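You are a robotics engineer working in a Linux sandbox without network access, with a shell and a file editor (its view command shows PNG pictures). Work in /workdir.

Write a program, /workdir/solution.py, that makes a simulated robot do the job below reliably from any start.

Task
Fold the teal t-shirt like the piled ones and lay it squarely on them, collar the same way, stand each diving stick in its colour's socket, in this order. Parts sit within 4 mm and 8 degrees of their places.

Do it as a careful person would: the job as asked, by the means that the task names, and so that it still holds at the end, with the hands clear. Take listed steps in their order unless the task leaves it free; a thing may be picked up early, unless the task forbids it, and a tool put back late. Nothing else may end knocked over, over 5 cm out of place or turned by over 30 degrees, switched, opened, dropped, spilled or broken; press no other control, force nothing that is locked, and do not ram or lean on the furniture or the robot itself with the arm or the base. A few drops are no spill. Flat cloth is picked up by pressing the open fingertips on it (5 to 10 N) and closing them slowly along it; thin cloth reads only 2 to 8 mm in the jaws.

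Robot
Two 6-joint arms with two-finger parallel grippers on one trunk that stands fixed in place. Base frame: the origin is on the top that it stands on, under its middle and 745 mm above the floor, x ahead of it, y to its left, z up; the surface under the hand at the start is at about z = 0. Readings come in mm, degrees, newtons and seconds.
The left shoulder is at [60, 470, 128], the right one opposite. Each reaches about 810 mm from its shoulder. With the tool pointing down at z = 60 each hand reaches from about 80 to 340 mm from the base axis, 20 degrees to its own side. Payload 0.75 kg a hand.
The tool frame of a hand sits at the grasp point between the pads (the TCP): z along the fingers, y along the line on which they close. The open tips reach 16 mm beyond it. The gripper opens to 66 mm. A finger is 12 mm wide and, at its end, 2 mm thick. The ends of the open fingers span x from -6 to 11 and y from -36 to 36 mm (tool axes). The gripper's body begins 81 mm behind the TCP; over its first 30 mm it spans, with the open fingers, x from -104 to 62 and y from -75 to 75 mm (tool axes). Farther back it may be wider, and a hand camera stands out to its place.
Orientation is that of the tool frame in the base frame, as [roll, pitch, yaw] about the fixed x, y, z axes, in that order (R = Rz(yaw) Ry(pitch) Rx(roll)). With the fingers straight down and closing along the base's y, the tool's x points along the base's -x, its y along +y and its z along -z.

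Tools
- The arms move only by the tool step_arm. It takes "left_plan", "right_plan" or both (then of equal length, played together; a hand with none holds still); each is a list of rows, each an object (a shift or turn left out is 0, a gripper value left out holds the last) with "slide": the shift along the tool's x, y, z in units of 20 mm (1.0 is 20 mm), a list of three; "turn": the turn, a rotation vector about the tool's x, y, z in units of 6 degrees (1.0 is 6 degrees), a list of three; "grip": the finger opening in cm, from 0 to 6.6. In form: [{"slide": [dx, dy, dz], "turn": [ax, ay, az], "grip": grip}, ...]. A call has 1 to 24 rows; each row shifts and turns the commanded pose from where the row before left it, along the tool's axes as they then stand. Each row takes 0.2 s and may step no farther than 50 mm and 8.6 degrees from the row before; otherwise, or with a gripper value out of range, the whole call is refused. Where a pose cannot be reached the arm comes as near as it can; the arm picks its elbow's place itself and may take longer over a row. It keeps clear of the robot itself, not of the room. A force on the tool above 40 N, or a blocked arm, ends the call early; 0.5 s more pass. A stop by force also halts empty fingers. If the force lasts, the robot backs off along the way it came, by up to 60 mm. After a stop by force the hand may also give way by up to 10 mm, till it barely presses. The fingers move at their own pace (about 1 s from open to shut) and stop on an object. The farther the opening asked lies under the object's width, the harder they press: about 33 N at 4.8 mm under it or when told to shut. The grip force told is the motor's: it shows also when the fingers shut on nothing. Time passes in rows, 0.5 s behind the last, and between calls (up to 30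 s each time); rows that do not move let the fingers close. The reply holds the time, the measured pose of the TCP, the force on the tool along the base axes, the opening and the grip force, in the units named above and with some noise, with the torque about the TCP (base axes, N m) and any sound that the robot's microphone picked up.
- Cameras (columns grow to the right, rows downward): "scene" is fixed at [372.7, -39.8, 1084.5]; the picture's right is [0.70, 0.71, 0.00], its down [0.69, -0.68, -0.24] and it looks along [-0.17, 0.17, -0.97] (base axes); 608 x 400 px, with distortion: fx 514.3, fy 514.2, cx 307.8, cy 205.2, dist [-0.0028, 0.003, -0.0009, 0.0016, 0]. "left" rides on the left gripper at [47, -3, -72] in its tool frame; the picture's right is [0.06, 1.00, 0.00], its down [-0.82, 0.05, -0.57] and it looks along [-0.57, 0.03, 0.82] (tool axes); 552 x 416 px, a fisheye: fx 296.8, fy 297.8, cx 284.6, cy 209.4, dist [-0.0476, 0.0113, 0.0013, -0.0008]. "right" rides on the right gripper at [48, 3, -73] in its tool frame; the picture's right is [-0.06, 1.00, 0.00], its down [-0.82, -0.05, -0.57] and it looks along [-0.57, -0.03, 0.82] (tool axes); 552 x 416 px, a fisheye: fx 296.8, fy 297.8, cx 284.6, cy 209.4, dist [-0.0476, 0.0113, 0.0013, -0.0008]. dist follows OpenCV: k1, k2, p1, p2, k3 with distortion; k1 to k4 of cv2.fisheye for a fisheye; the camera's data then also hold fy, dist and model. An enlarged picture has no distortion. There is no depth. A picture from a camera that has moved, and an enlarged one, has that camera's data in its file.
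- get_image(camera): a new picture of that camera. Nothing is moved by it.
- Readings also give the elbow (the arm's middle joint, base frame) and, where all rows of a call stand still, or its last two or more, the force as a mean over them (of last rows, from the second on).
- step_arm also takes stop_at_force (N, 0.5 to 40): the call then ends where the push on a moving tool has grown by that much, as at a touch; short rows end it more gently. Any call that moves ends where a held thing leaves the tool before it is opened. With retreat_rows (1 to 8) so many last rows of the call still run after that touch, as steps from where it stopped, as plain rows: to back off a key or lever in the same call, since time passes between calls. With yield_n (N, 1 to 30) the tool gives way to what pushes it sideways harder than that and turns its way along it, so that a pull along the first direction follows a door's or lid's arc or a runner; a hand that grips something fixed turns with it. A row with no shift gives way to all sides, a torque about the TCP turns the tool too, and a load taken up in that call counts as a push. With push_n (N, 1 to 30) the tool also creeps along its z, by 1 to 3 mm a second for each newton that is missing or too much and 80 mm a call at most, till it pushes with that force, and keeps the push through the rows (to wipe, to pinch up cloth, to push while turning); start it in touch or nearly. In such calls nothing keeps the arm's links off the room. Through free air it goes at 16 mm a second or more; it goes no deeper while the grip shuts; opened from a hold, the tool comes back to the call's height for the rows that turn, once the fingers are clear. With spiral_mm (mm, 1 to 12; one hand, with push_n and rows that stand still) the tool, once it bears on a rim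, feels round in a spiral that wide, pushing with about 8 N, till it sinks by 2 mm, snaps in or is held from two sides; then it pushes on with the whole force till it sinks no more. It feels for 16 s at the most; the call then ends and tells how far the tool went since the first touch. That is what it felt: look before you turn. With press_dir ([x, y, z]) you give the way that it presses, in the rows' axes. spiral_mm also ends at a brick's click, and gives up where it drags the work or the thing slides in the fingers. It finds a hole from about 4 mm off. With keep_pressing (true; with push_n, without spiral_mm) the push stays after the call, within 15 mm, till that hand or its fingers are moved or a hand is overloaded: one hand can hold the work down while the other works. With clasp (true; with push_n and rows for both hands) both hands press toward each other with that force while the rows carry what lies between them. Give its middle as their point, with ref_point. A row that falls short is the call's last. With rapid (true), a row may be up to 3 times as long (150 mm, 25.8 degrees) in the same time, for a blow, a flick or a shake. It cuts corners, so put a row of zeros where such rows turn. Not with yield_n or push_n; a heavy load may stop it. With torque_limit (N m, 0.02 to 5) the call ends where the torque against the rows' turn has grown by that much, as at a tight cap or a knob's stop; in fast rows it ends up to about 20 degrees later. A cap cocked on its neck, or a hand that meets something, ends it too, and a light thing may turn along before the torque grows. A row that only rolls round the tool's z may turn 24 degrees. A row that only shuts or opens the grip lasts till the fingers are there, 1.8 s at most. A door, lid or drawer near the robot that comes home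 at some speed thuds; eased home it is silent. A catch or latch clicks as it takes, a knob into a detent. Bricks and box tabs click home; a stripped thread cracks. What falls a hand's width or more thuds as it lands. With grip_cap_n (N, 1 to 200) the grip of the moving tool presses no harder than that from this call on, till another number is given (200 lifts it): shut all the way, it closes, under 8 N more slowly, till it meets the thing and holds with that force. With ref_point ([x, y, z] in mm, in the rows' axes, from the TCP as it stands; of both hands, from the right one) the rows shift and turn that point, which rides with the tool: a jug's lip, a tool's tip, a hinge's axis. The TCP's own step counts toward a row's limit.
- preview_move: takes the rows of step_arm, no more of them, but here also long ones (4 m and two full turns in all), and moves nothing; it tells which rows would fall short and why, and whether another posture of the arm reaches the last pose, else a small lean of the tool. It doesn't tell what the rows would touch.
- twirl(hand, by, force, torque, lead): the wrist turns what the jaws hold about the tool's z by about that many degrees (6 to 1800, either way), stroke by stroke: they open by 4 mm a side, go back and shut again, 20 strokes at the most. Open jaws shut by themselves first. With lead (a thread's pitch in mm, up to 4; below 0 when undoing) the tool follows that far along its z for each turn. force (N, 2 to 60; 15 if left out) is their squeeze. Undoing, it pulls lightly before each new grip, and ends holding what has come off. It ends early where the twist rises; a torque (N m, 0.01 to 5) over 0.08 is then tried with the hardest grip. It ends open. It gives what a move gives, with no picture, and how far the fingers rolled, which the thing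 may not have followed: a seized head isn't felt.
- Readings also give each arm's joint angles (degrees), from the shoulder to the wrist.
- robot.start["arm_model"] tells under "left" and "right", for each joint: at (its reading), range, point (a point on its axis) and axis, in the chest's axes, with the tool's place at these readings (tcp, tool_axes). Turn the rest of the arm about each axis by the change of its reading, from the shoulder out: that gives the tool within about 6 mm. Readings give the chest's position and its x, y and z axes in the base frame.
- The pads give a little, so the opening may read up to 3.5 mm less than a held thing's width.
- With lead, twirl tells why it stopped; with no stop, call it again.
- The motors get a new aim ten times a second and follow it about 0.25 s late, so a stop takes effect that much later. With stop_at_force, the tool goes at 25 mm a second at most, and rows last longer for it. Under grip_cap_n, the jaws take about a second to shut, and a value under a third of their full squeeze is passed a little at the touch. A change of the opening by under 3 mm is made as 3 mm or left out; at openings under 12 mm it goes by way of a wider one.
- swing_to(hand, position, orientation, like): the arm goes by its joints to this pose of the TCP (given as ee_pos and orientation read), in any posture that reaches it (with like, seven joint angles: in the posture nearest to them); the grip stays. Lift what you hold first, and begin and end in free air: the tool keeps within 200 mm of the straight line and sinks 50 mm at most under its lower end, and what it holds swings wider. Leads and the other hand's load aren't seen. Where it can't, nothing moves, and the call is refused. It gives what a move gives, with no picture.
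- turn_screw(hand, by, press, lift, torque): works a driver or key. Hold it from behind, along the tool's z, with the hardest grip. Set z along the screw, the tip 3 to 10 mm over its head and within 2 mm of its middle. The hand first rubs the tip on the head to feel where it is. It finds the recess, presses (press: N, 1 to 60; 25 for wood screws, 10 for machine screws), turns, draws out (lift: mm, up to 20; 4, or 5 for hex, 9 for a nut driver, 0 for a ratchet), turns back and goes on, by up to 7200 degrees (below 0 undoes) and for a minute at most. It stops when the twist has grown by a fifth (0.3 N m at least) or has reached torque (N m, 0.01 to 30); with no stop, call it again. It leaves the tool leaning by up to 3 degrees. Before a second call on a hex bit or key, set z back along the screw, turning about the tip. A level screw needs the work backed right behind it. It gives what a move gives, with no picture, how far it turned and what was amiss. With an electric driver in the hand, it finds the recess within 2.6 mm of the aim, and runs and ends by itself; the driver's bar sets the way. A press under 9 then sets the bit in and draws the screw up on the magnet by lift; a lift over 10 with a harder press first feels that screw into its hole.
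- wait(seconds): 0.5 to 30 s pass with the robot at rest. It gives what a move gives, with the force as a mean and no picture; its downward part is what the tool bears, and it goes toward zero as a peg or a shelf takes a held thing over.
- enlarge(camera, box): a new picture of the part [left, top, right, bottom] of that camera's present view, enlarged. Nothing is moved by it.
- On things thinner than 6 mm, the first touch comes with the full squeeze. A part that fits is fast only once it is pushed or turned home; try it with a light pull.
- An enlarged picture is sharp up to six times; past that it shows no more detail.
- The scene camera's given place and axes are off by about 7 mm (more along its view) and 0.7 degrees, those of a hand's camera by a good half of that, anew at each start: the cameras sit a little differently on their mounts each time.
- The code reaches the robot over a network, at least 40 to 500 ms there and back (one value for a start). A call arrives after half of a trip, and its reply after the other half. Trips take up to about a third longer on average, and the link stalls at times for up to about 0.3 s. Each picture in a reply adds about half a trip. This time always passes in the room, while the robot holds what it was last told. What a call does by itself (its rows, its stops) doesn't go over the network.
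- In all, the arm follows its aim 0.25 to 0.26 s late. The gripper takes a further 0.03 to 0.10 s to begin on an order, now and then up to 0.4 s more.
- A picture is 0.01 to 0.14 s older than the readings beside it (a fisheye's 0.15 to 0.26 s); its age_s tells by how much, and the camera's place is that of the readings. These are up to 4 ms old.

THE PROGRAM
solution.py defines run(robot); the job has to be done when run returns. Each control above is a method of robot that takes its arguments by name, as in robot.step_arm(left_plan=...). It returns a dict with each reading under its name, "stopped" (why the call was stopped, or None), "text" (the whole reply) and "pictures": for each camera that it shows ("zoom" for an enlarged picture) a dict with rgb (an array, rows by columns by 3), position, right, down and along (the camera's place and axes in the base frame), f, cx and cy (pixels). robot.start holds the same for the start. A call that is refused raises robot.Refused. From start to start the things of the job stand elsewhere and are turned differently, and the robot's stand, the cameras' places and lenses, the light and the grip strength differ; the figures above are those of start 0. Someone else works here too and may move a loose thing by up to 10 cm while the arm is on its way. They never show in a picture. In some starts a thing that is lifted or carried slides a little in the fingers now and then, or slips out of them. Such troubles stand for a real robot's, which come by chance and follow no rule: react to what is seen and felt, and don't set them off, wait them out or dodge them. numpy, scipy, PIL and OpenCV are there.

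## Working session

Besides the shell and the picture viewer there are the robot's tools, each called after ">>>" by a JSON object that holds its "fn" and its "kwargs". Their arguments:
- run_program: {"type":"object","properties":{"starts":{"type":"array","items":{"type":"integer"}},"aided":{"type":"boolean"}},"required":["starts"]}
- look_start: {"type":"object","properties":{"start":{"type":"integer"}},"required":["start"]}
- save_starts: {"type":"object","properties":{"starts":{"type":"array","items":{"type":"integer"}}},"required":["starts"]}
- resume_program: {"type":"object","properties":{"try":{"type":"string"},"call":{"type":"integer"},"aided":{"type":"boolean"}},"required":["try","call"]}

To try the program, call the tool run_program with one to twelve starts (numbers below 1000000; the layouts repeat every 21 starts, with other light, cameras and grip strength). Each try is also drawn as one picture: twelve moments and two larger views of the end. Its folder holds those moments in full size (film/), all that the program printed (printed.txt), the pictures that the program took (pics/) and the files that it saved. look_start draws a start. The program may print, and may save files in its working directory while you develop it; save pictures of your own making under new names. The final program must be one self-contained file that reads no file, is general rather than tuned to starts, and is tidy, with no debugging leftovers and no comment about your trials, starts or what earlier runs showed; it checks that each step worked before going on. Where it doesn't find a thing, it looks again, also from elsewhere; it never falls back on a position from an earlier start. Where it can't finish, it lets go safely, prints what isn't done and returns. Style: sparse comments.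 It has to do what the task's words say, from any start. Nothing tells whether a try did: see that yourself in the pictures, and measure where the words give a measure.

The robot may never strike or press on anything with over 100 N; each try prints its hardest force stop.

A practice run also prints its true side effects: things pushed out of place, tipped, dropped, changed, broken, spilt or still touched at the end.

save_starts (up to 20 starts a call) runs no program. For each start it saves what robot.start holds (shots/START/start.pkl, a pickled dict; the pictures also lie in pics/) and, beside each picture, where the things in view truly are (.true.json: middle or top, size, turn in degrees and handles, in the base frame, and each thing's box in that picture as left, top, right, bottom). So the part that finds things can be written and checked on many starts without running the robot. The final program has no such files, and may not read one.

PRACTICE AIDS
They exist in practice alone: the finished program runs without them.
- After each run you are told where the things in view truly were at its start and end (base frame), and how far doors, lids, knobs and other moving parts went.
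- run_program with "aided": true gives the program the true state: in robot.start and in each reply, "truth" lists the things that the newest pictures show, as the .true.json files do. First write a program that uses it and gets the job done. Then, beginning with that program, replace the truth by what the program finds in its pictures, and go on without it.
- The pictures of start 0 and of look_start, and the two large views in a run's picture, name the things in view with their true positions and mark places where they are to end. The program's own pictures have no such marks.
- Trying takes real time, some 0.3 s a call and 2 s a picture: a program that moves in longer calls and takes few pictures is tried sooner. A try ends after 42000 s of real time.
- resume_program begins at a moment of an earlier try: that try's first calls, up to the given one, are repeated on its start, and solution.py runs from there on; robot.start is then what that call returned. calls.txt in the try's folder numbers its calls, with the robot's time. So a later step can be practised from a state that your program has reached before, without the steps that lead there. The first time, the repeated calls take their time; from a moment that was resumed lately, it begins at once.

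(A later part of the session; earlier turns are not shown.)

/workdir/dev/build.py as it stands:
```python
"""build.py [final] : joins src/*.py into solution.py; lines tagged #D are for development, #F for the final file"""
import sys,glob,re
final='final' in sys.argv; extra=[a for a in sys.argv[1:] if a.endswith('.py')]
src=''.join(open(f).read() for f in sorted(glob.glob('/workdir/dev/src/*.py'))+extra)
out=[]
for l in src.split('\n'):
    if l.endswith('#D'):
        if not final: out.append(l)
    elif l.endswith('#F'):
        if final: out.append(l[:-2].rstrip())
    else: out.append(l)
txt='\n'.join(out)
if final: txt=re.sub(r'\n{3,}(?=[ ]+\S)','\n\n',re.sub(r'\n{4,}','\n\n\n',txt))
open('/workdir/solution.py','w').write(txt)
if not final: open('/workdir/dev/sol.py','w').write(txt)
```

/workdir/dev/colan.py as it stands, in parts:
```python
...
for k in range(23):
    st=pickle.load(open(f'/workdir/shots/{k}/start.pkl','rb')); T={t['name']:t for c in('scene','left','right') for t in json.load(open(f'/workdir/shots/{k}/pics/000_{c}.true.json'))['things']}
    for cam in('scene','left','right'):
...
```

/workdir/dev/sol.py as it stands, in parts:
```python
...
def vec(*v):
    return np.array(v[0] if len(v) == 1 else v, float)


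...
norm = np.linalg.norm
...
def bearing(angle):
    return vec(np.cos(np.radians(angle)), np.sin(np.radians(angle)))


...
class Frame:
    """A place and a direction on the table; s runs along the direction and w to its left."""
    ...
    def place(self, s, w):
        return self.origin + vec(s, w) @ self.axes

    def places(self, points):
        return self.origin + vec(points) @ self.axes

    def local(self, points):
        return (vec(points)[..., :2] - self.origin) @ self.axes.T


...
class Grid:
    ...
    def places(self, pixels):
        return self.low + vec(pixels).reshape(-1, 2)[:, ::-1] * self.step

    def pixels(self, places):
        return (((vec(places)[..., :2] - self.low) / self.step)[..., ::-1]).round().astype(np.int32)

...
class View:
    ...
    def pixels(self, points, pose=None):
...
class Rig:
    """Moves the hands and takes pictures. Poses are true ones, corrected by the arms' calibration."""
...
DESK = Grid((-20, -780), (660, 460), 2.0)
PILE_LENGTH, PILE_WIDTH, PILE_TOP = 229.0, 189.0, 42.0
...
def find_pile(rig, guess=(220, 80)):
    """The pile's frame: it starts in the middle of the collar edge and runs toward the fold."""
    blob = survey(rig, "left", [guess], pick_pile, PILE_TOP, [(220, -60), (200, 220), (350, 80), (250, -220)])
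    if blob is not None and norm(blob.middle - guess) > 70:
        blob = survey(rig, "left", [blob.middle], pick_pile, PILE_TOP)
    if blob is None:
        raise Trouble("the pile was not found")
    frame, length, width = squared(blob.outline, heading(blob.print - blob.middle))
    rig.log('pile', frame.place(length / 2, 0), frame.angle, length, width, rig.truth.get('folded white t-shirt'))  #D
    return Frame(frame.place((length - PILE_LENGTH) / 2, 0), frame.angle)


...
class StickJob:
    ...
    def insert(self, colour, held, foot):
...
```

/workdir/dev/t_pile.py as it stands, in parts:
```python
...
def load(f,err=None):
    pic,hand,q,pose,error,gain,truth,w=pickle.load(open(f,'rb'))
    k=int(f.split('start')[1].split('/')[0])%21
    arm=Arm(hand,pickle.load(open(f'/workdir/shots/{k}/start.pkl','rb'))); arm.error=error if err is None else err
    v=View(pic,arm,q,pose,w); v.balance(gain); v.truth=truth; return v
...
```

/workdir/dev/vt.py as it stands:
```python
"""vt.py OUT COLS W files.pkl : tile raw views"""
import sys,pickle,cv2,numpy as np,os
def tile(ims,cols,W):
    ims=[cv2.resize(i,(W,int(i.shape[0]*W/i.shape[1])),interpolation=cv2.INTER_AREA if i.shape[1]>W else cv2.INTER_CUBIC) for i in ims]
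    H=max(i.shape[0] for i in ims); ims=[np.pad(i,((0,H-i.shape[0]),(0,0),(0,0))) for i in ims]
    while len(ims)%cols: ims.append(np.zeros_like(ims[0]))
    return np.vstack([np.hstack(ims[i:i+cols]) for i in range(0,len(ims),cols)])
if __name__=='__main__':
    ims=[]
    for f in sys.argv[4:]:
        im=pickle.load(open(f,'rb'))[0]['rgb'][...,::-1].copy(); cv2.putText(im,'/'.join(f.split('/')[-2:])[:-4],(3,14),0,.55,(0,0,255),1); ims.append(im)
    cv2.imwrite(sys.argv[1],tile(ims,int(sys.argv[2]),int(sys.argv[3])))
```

View /workdir/dev/t.png

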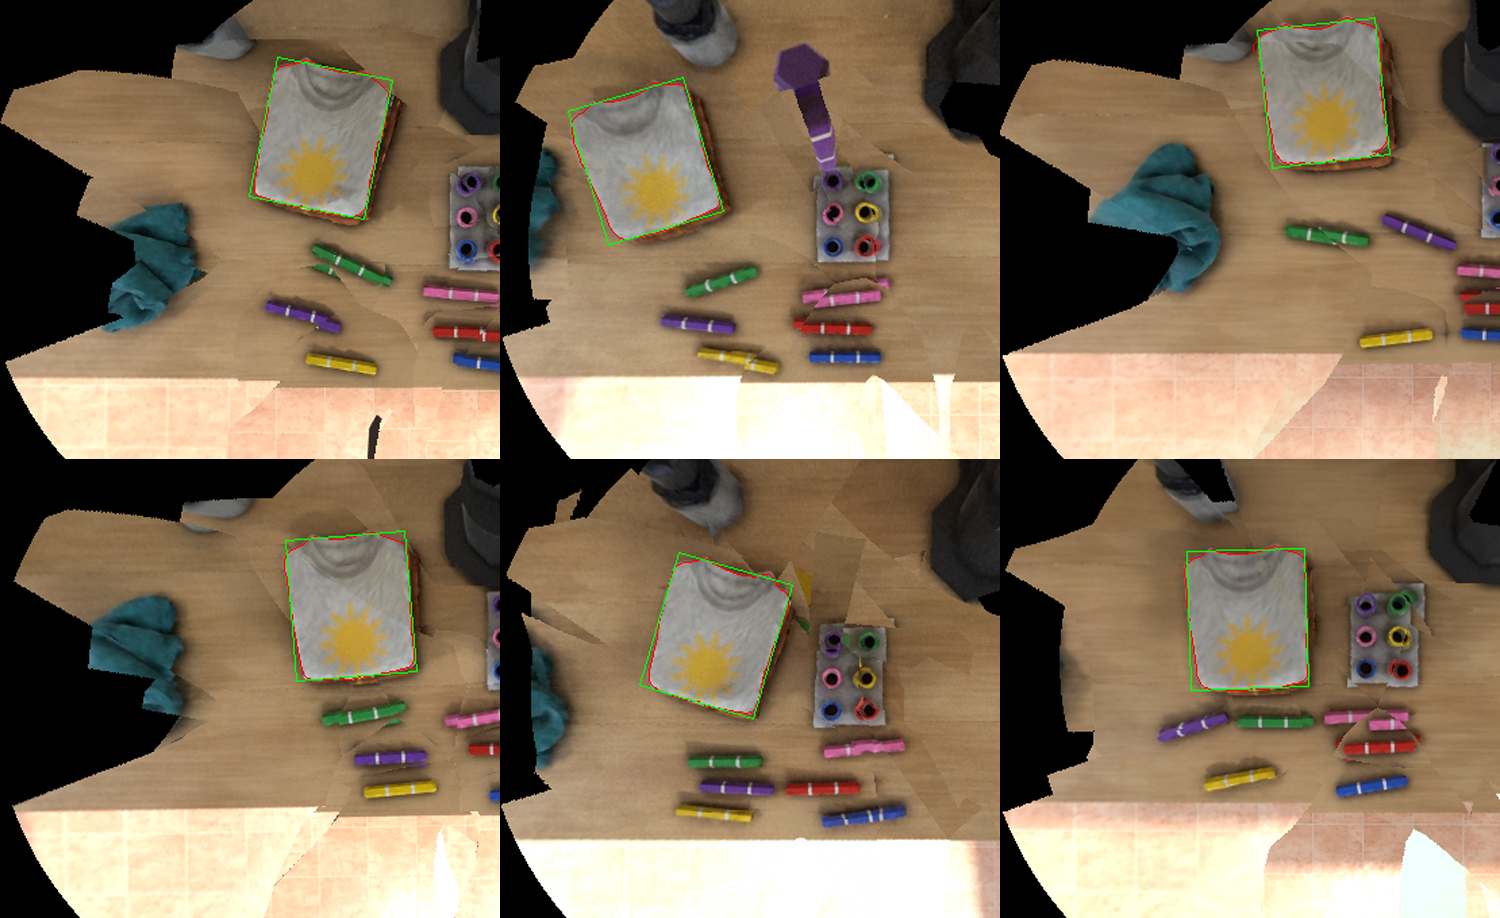

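```bash
cd /workdir/dev; sed -i 's/pick_pile, PILE_TOP/pick_pile, PILE_TOP - 10/' src/c_sight.py; cat > src/d_cloth.py <<'E'


# ---------------------------------------------------------------- handling cloth

LENGTH, HALF_WIDTH = 410.0, 150.0
PINCH_OPENING = 40.0


def off_pile(pile, points):
    s, w = pile.local(points).T
    return np.maximum(np.abs(s - PILE_LENGTH / 2) - PILE_LENGTH / 2, np.abs(w) - PILE_WIDTH / 2)


def spare_reach(arm, pile, points):
    """How much farther the hand could pinch; beside the pile it has to stay steep to clear it."""
    ways = vec(points).reshape(-1, 2) - arm.shoulder[:2]
    distances = norm(ways, axis=1)
    camera = arm.shoulder[:2] + ways * (1 - 112 / distances)[:, None]
    return np.where(off_pile(pile, camera) < 20, 712, 750) - distances


def plan_lane(rig, pile, sticks, edge):
    """Where to spread the shirt: the frame starts in the middle of the hem and runs toward the collar."""
    left, right = rig.arms["left"], rig.arms["right"]
    side = [(s, HALF_WIDTH) for s in range(0, 400, 50)]
    sleeve = [(250, 215), (320, 245), (360, 195)]

    def margins(lane):
        return np.r_[
            spare_reach(left, pile, lane.places([(20, 72), (200, 72), (385, 65), (410, 128)])),
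            norm(lane.places([(0, -150), (0, -100), (0, -50)]) - right.shoulder[:2], axis=1) - 140,
            edge + 25 - lane.places([(410, -50), (380, -150), (320, -245)])[:, 0],
            off_pile(pile, lane.places(side)) + 20,
            off_pile(pile, lane.places(sleeve)).min() / 2 + 55,
            norm(lane.places(sleeve + side)[:, None] - sticks, axis=2).min() + 5,
            lane.place(20, 128)[0] - 85]

    lanes = (Frame((x, y), angle) for angle in range(0, 26, 3) for x in range(90, 240, 10) for y in range(-440, -100, 10))
    lane = min(lanes, key=lambda lane: np.exp(-margins(lane) / 15).sum())
    plan_lane.margins = margins(lane)  #D
    return lane
E
python build.py; cat > t_lane.py <<'E'
import sys,json,pickle; sys.path.insert(0,'/workdir/dev')
from sol import *
from vt import tile
ims=[]
for k in range(21):
    T={t['name']:t for c in('scene','left','right') for t in json.load(open(f'/workdir/shots/{k}/pics/000_{c}.true.json'))['things']}
    class R: start=pickle.load(open(f'/workdir/shots/{k}/start.pkl','rb'))
    rig=Rig(R); t=T['folded white t-shirt']; a=t['yaw']-90; pile=Frame(vec(t['centre'][:2])-bearing(a)*114,a)
    st=vec([vec(T[n]['centre'][:2])+[0,d] for n in T if n.endswith('stick') for d in(-60,0,60)]); edge=520 if k in(3,17,20) else 562
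    lane=plan_lane(rig,pile,st,edge); m=plan_lane.margins
    print(k,lane.origin,lane.angle,'reach',m[:4].round(),'base',m[4:7].min().round(),'edge',m[7:10].min().round(),'pile',m[10:18].min().round(),m[18:].round())
    im=np.full((*DESK.shape,3),255,np.uint8); P=lambda pts,c: cv2.polylines(im,[DESK.pixels(pts)],True,c)
    P(pile.places([(0,-95),(229,-95),(229,95),(0,95)]),(0,0,0)); h=[(0,150),(250,150),(235,215),(320,245),(380,150),(410,50)]
    P(lane.places(h+[(s,-w) for s,w in h[::-1]]),(150,120,0)); P([(edge,-780),(edge,400)],(0,0,255)); P([vec(60,470)+bearing(a)*745 for a in range(0,360,3)],(0,200,0)); P([vec(80,-470)+bearing(a)*108 for a in range(22,360,45)],(0,0,0))
    for i in range(0,18,3): P(st[i:i+3],(200,0,200))
    cv2.putText(im,str(k),(10,20),0,.7,(0,0,0)); ims.append(im[:,50:500])
cv2.imwrite('t.png',tile(ims,5,300))
E
python t_lane.py
```

```text
0 [ 110. -120.] 0.0 reach [227. 175.  68.  98.] base 66.0 edge 67.0 pile 65.0 [99. 36. 45.]
1 [ 160. -290.] 24.0 reach [ 58.  49.  60. 114.] base 26.0 edge 19.0 pile 28.0 [42. 60. 41.]
2 [ 140. -110.] 24.0 reach [239. 258. 205. 250.] base 124.0 edge 39.0 pile 25.0 [129.  27.  21.]
3 [ 110. -180.] 3.0 reach [131.  94.  40.  75.] base 12.0 edge 23.0 pile 31.0 [64. 24. 38.]
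4 [ 140. -180.] 9.0 reach [129. 103.  58.  96.] base 36.0 edge 34.0 pile 45.0 [71. 27. 55.]
5 [ 150. -230.] 18.0 reach [ 81.  87.  72. 119.] base 28.0 edge 29.0 pile 51.0 [47. 35. 44.]
6 [ 160. -290.] 24.0 reach [ 58.  49.  59. 113.] base 26.0 edge 19.0 pile 17.0 [38. 17. 41.]
7 [ 160. -260.] 18.0 reach [88. 55. 43. 91.] base 21.0 edge 19.0 pile 36.0 [44. 30. 54.]
8 [ 140. -160.] 3.0 reach [147.  99.  36.  69.] base 43.0 edge 35.0 pile 50.0 [67. 34. 68.]
9 [ 130. -110.] 24.0 reach [202. 263. 213. 258.] base 119.0 edge 49.0 pile 11.0 [118.  39.  11.]
10 [ 140. -110.] 15.0 reach [238. 225. 147. 185.] base 106.0 edge 38.0 pile 39.0 [92. 34. 41.]
11 [ 120. -150.] 0.0 reach [196. 143.  38.  69.] base 40.0 edge 57.0 pile 36.0 [77. 53. 55.]
12 [ 140. -110.] 18.0 reach [239. 237. 166. 207.] base 111.0 edge 39.0 pile 60.0 [107.  27.  34.]
13 [ 120. -150.] 0.0 reach [158. 105.  39.  70.] base 40.0 edge 57.0 pile 45.0 [91. 35. 55.]
14 [ 140. -210.] 12.0 reach [139.  87.  54.  97.] base 19.0 edge 36.0 pile 34.0 [36. 28. 48.]
15 [ 130. -160.] 3.0 reach [186. 103.  43.  76.] base 38.0 edge 45.0 pile 49.0 [49. 29. 58.]
16 [ 160. -310.] 24.0 reach [38. 30. 44. 98.] base 16.0 edge 19.0 pile 8.0 [36. 30. 41.]
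17 [ 100. -120.] 0.0 reach [228. 179.  74. 105.] base 64.0 edge 35.0 pile 88.0 [119.  59.  35.]
18 [ 160. -250.] 18.0 reach [98. 64. 50. 98.] base 25.0 edge 19.0 pile 32.0 [64. 36. 54.]
19 [ 160. -310.] 24.0 reach [38. 30. 44. 98.] base 17.0 edge 19.0 pile 49.0 [39. 36. 41.]
20 [ 100. -110.] 0.0 reach [239. 188.  82. 112.] base 74.0 edge 35.0 pile 106.0 [81. 89. 35.]
```

View /workdir/dev/t.png

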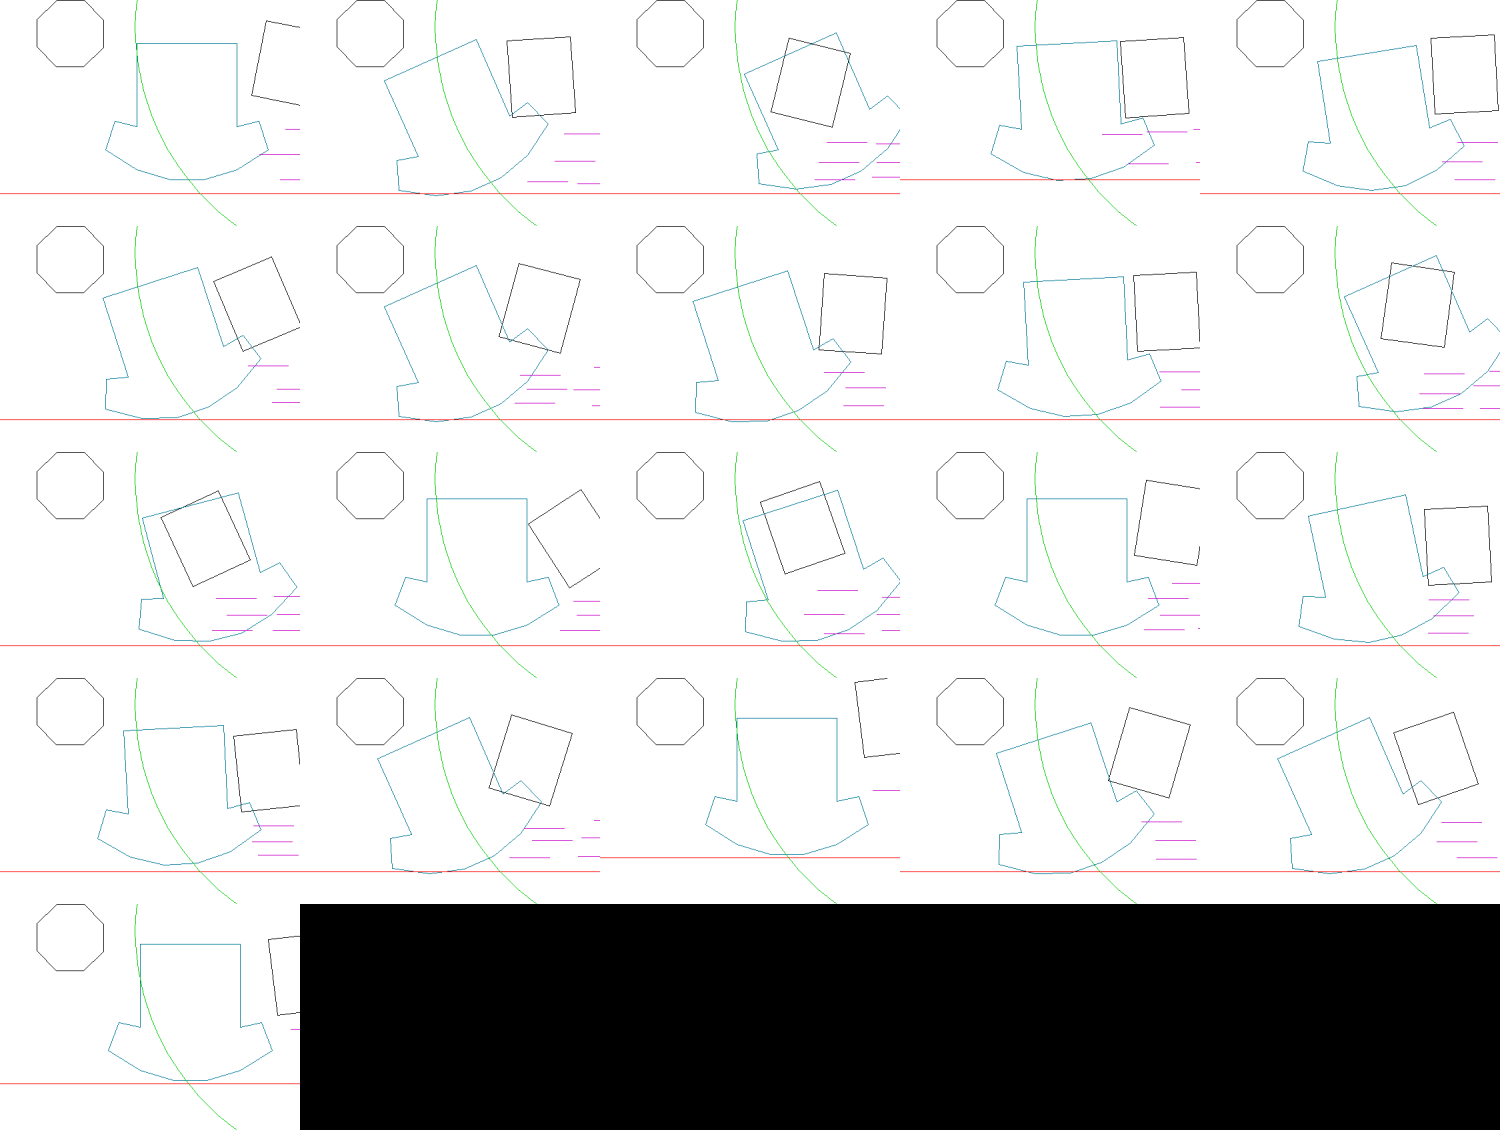

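```bash
cd /workdir/dev; python - <<'E'
s=open('src/d_cloth.py').read()
a=s.index('    side = [(s, HALF'); b=s.index('    lanes = (')
s=s[:a]+'''    corners = pile.places([(s, w) for s in (0, PILE_LENGTH) for w in (-PILE_WIDTH / 2, PILE_WIDTH / 2)])

    def margins(lane):
        return np.r_[
            spare_reach(left, pile, lane.places([(20, 72), (200, 72), (385, 65), (410, 128)])) + 5,
            norm(lane.places([(0, -150), (0, -100), (0, -50)]) - right.shoulder[:2], axis=1).min() - 140,
            edge + 25 - lane.places([(410, -50), (380, -150), (320, -245)])[:, 0].max(),
            lane.local(corners)[:, 1].min() - HALF_WIDTH + 15,
            lane.local(sticks)[:, 1].min() - HALF_WIDTH,
            off_pile(pile, lane.places([(250, 215), (320, 245)])).min() / 2 + 45,
            lane.place(20, 128)[0] - 85]

'''+s[b:]
s=s.replace('range(0, 26, 3)','range(0, 31, 3)')
open('src/d_cloth.py','w').write(s)
s=open('t_lane.py').read()
a=s.index("    print(k,"); b=s.index("    im=np.full")
s=s[:a]+"    print(k,lane.origin,lane.angle,m.round())\n"+s[b:]
open('t_lane.py','w').write(s)
E
python build.py; python t_lane.py
```

```text
0 [ 120. -120.] 0.0 [231. 176.  67.  96.  69.  57.  59.  68.  94.  55.]
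1 [ 160. -290.] 18.0 [63. 33. 24. 74. 11. 19. 47. 15. 46. 54.]
2 [ 160. -350.] 21.0 [  4. -12.  -4.  50.  -2.  18. -22.  15.  32.  48.]
3 [ 150. -310.] 18.0 [ 44.  56.  14.  65.  -3. -13. 100.   2.  57.  44.]
4 [ 130. -160.] 3.0 [153. 108.  47.  81.  38.  45.  39.  38.  69.  58.]
5 [ 150. -230.] 18.0 [ 86.  92.  77. 124.  28.  29.  46.  51.  37.  44.]
6 [ 160. -310.] 18.0 [43. 14.  8. 58.  6. 19. 34.  1. 47. 54.]
7 [ 160. -300.] 21.0 [53. 72. 36. 88. 16. 18. 54. 29. 39. 48.]
8 [ 130. -150.] 3.0 [163. 117.  55.  88.  47.  45.  35.  80.  52.  58.]
9 [ 170. -330.] 21.0 [22.  2.  6. 59. 13.  8. -7. 20. 43. 58.]
10 [ 150. -340.] 21.0 [ 15.   0.  10.  64.  -9.  28. -12.  -6.  21.  38.]
11 [ 140. -180.] 9.0 [172. 146.  63. 101.  36.  34.  38.  67.  59.  55.]
12 [ 160. -320.] 18.0 [ -5.   5.   0.  51.   2.  19. -12.  -5.  52.  54.]
13 [ 120. -150.] 0.0 [163. 110.  44.  75.  40.  57.  38.  52.  81.  55.]
14 [ 120. -170.] 0.0 [181.  92.  28.  60.  21.  57.  28.  23.  41.  55.]
15 [ 130. -160.] 3.0 [191. 108.  48.  81.  38.  45.  44.  69.  39.  58.]
16 [ 160. -320.] 18.0 [33.  5. -0. 51.  2. 19. 16. -8. 45. 54.]
17 [ 100. -120.] 0.0 [233. 184.  79. 110.  64.  35.  70. 108. 109.  35.]
18 [ 160. -280.] 21.0 [ 73.  53.  52. 103.  22.  18.  29.  62.  49.  48.]
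19 [ 160. -270.] 18.0 [45. 51. 40. 88. 17. 19. 32. 39. 38. 54.]
20 [ 100. -110.] 0.0 [244. 193.  87. 117.  74.  35. 100. 151.  71.  35.]
```

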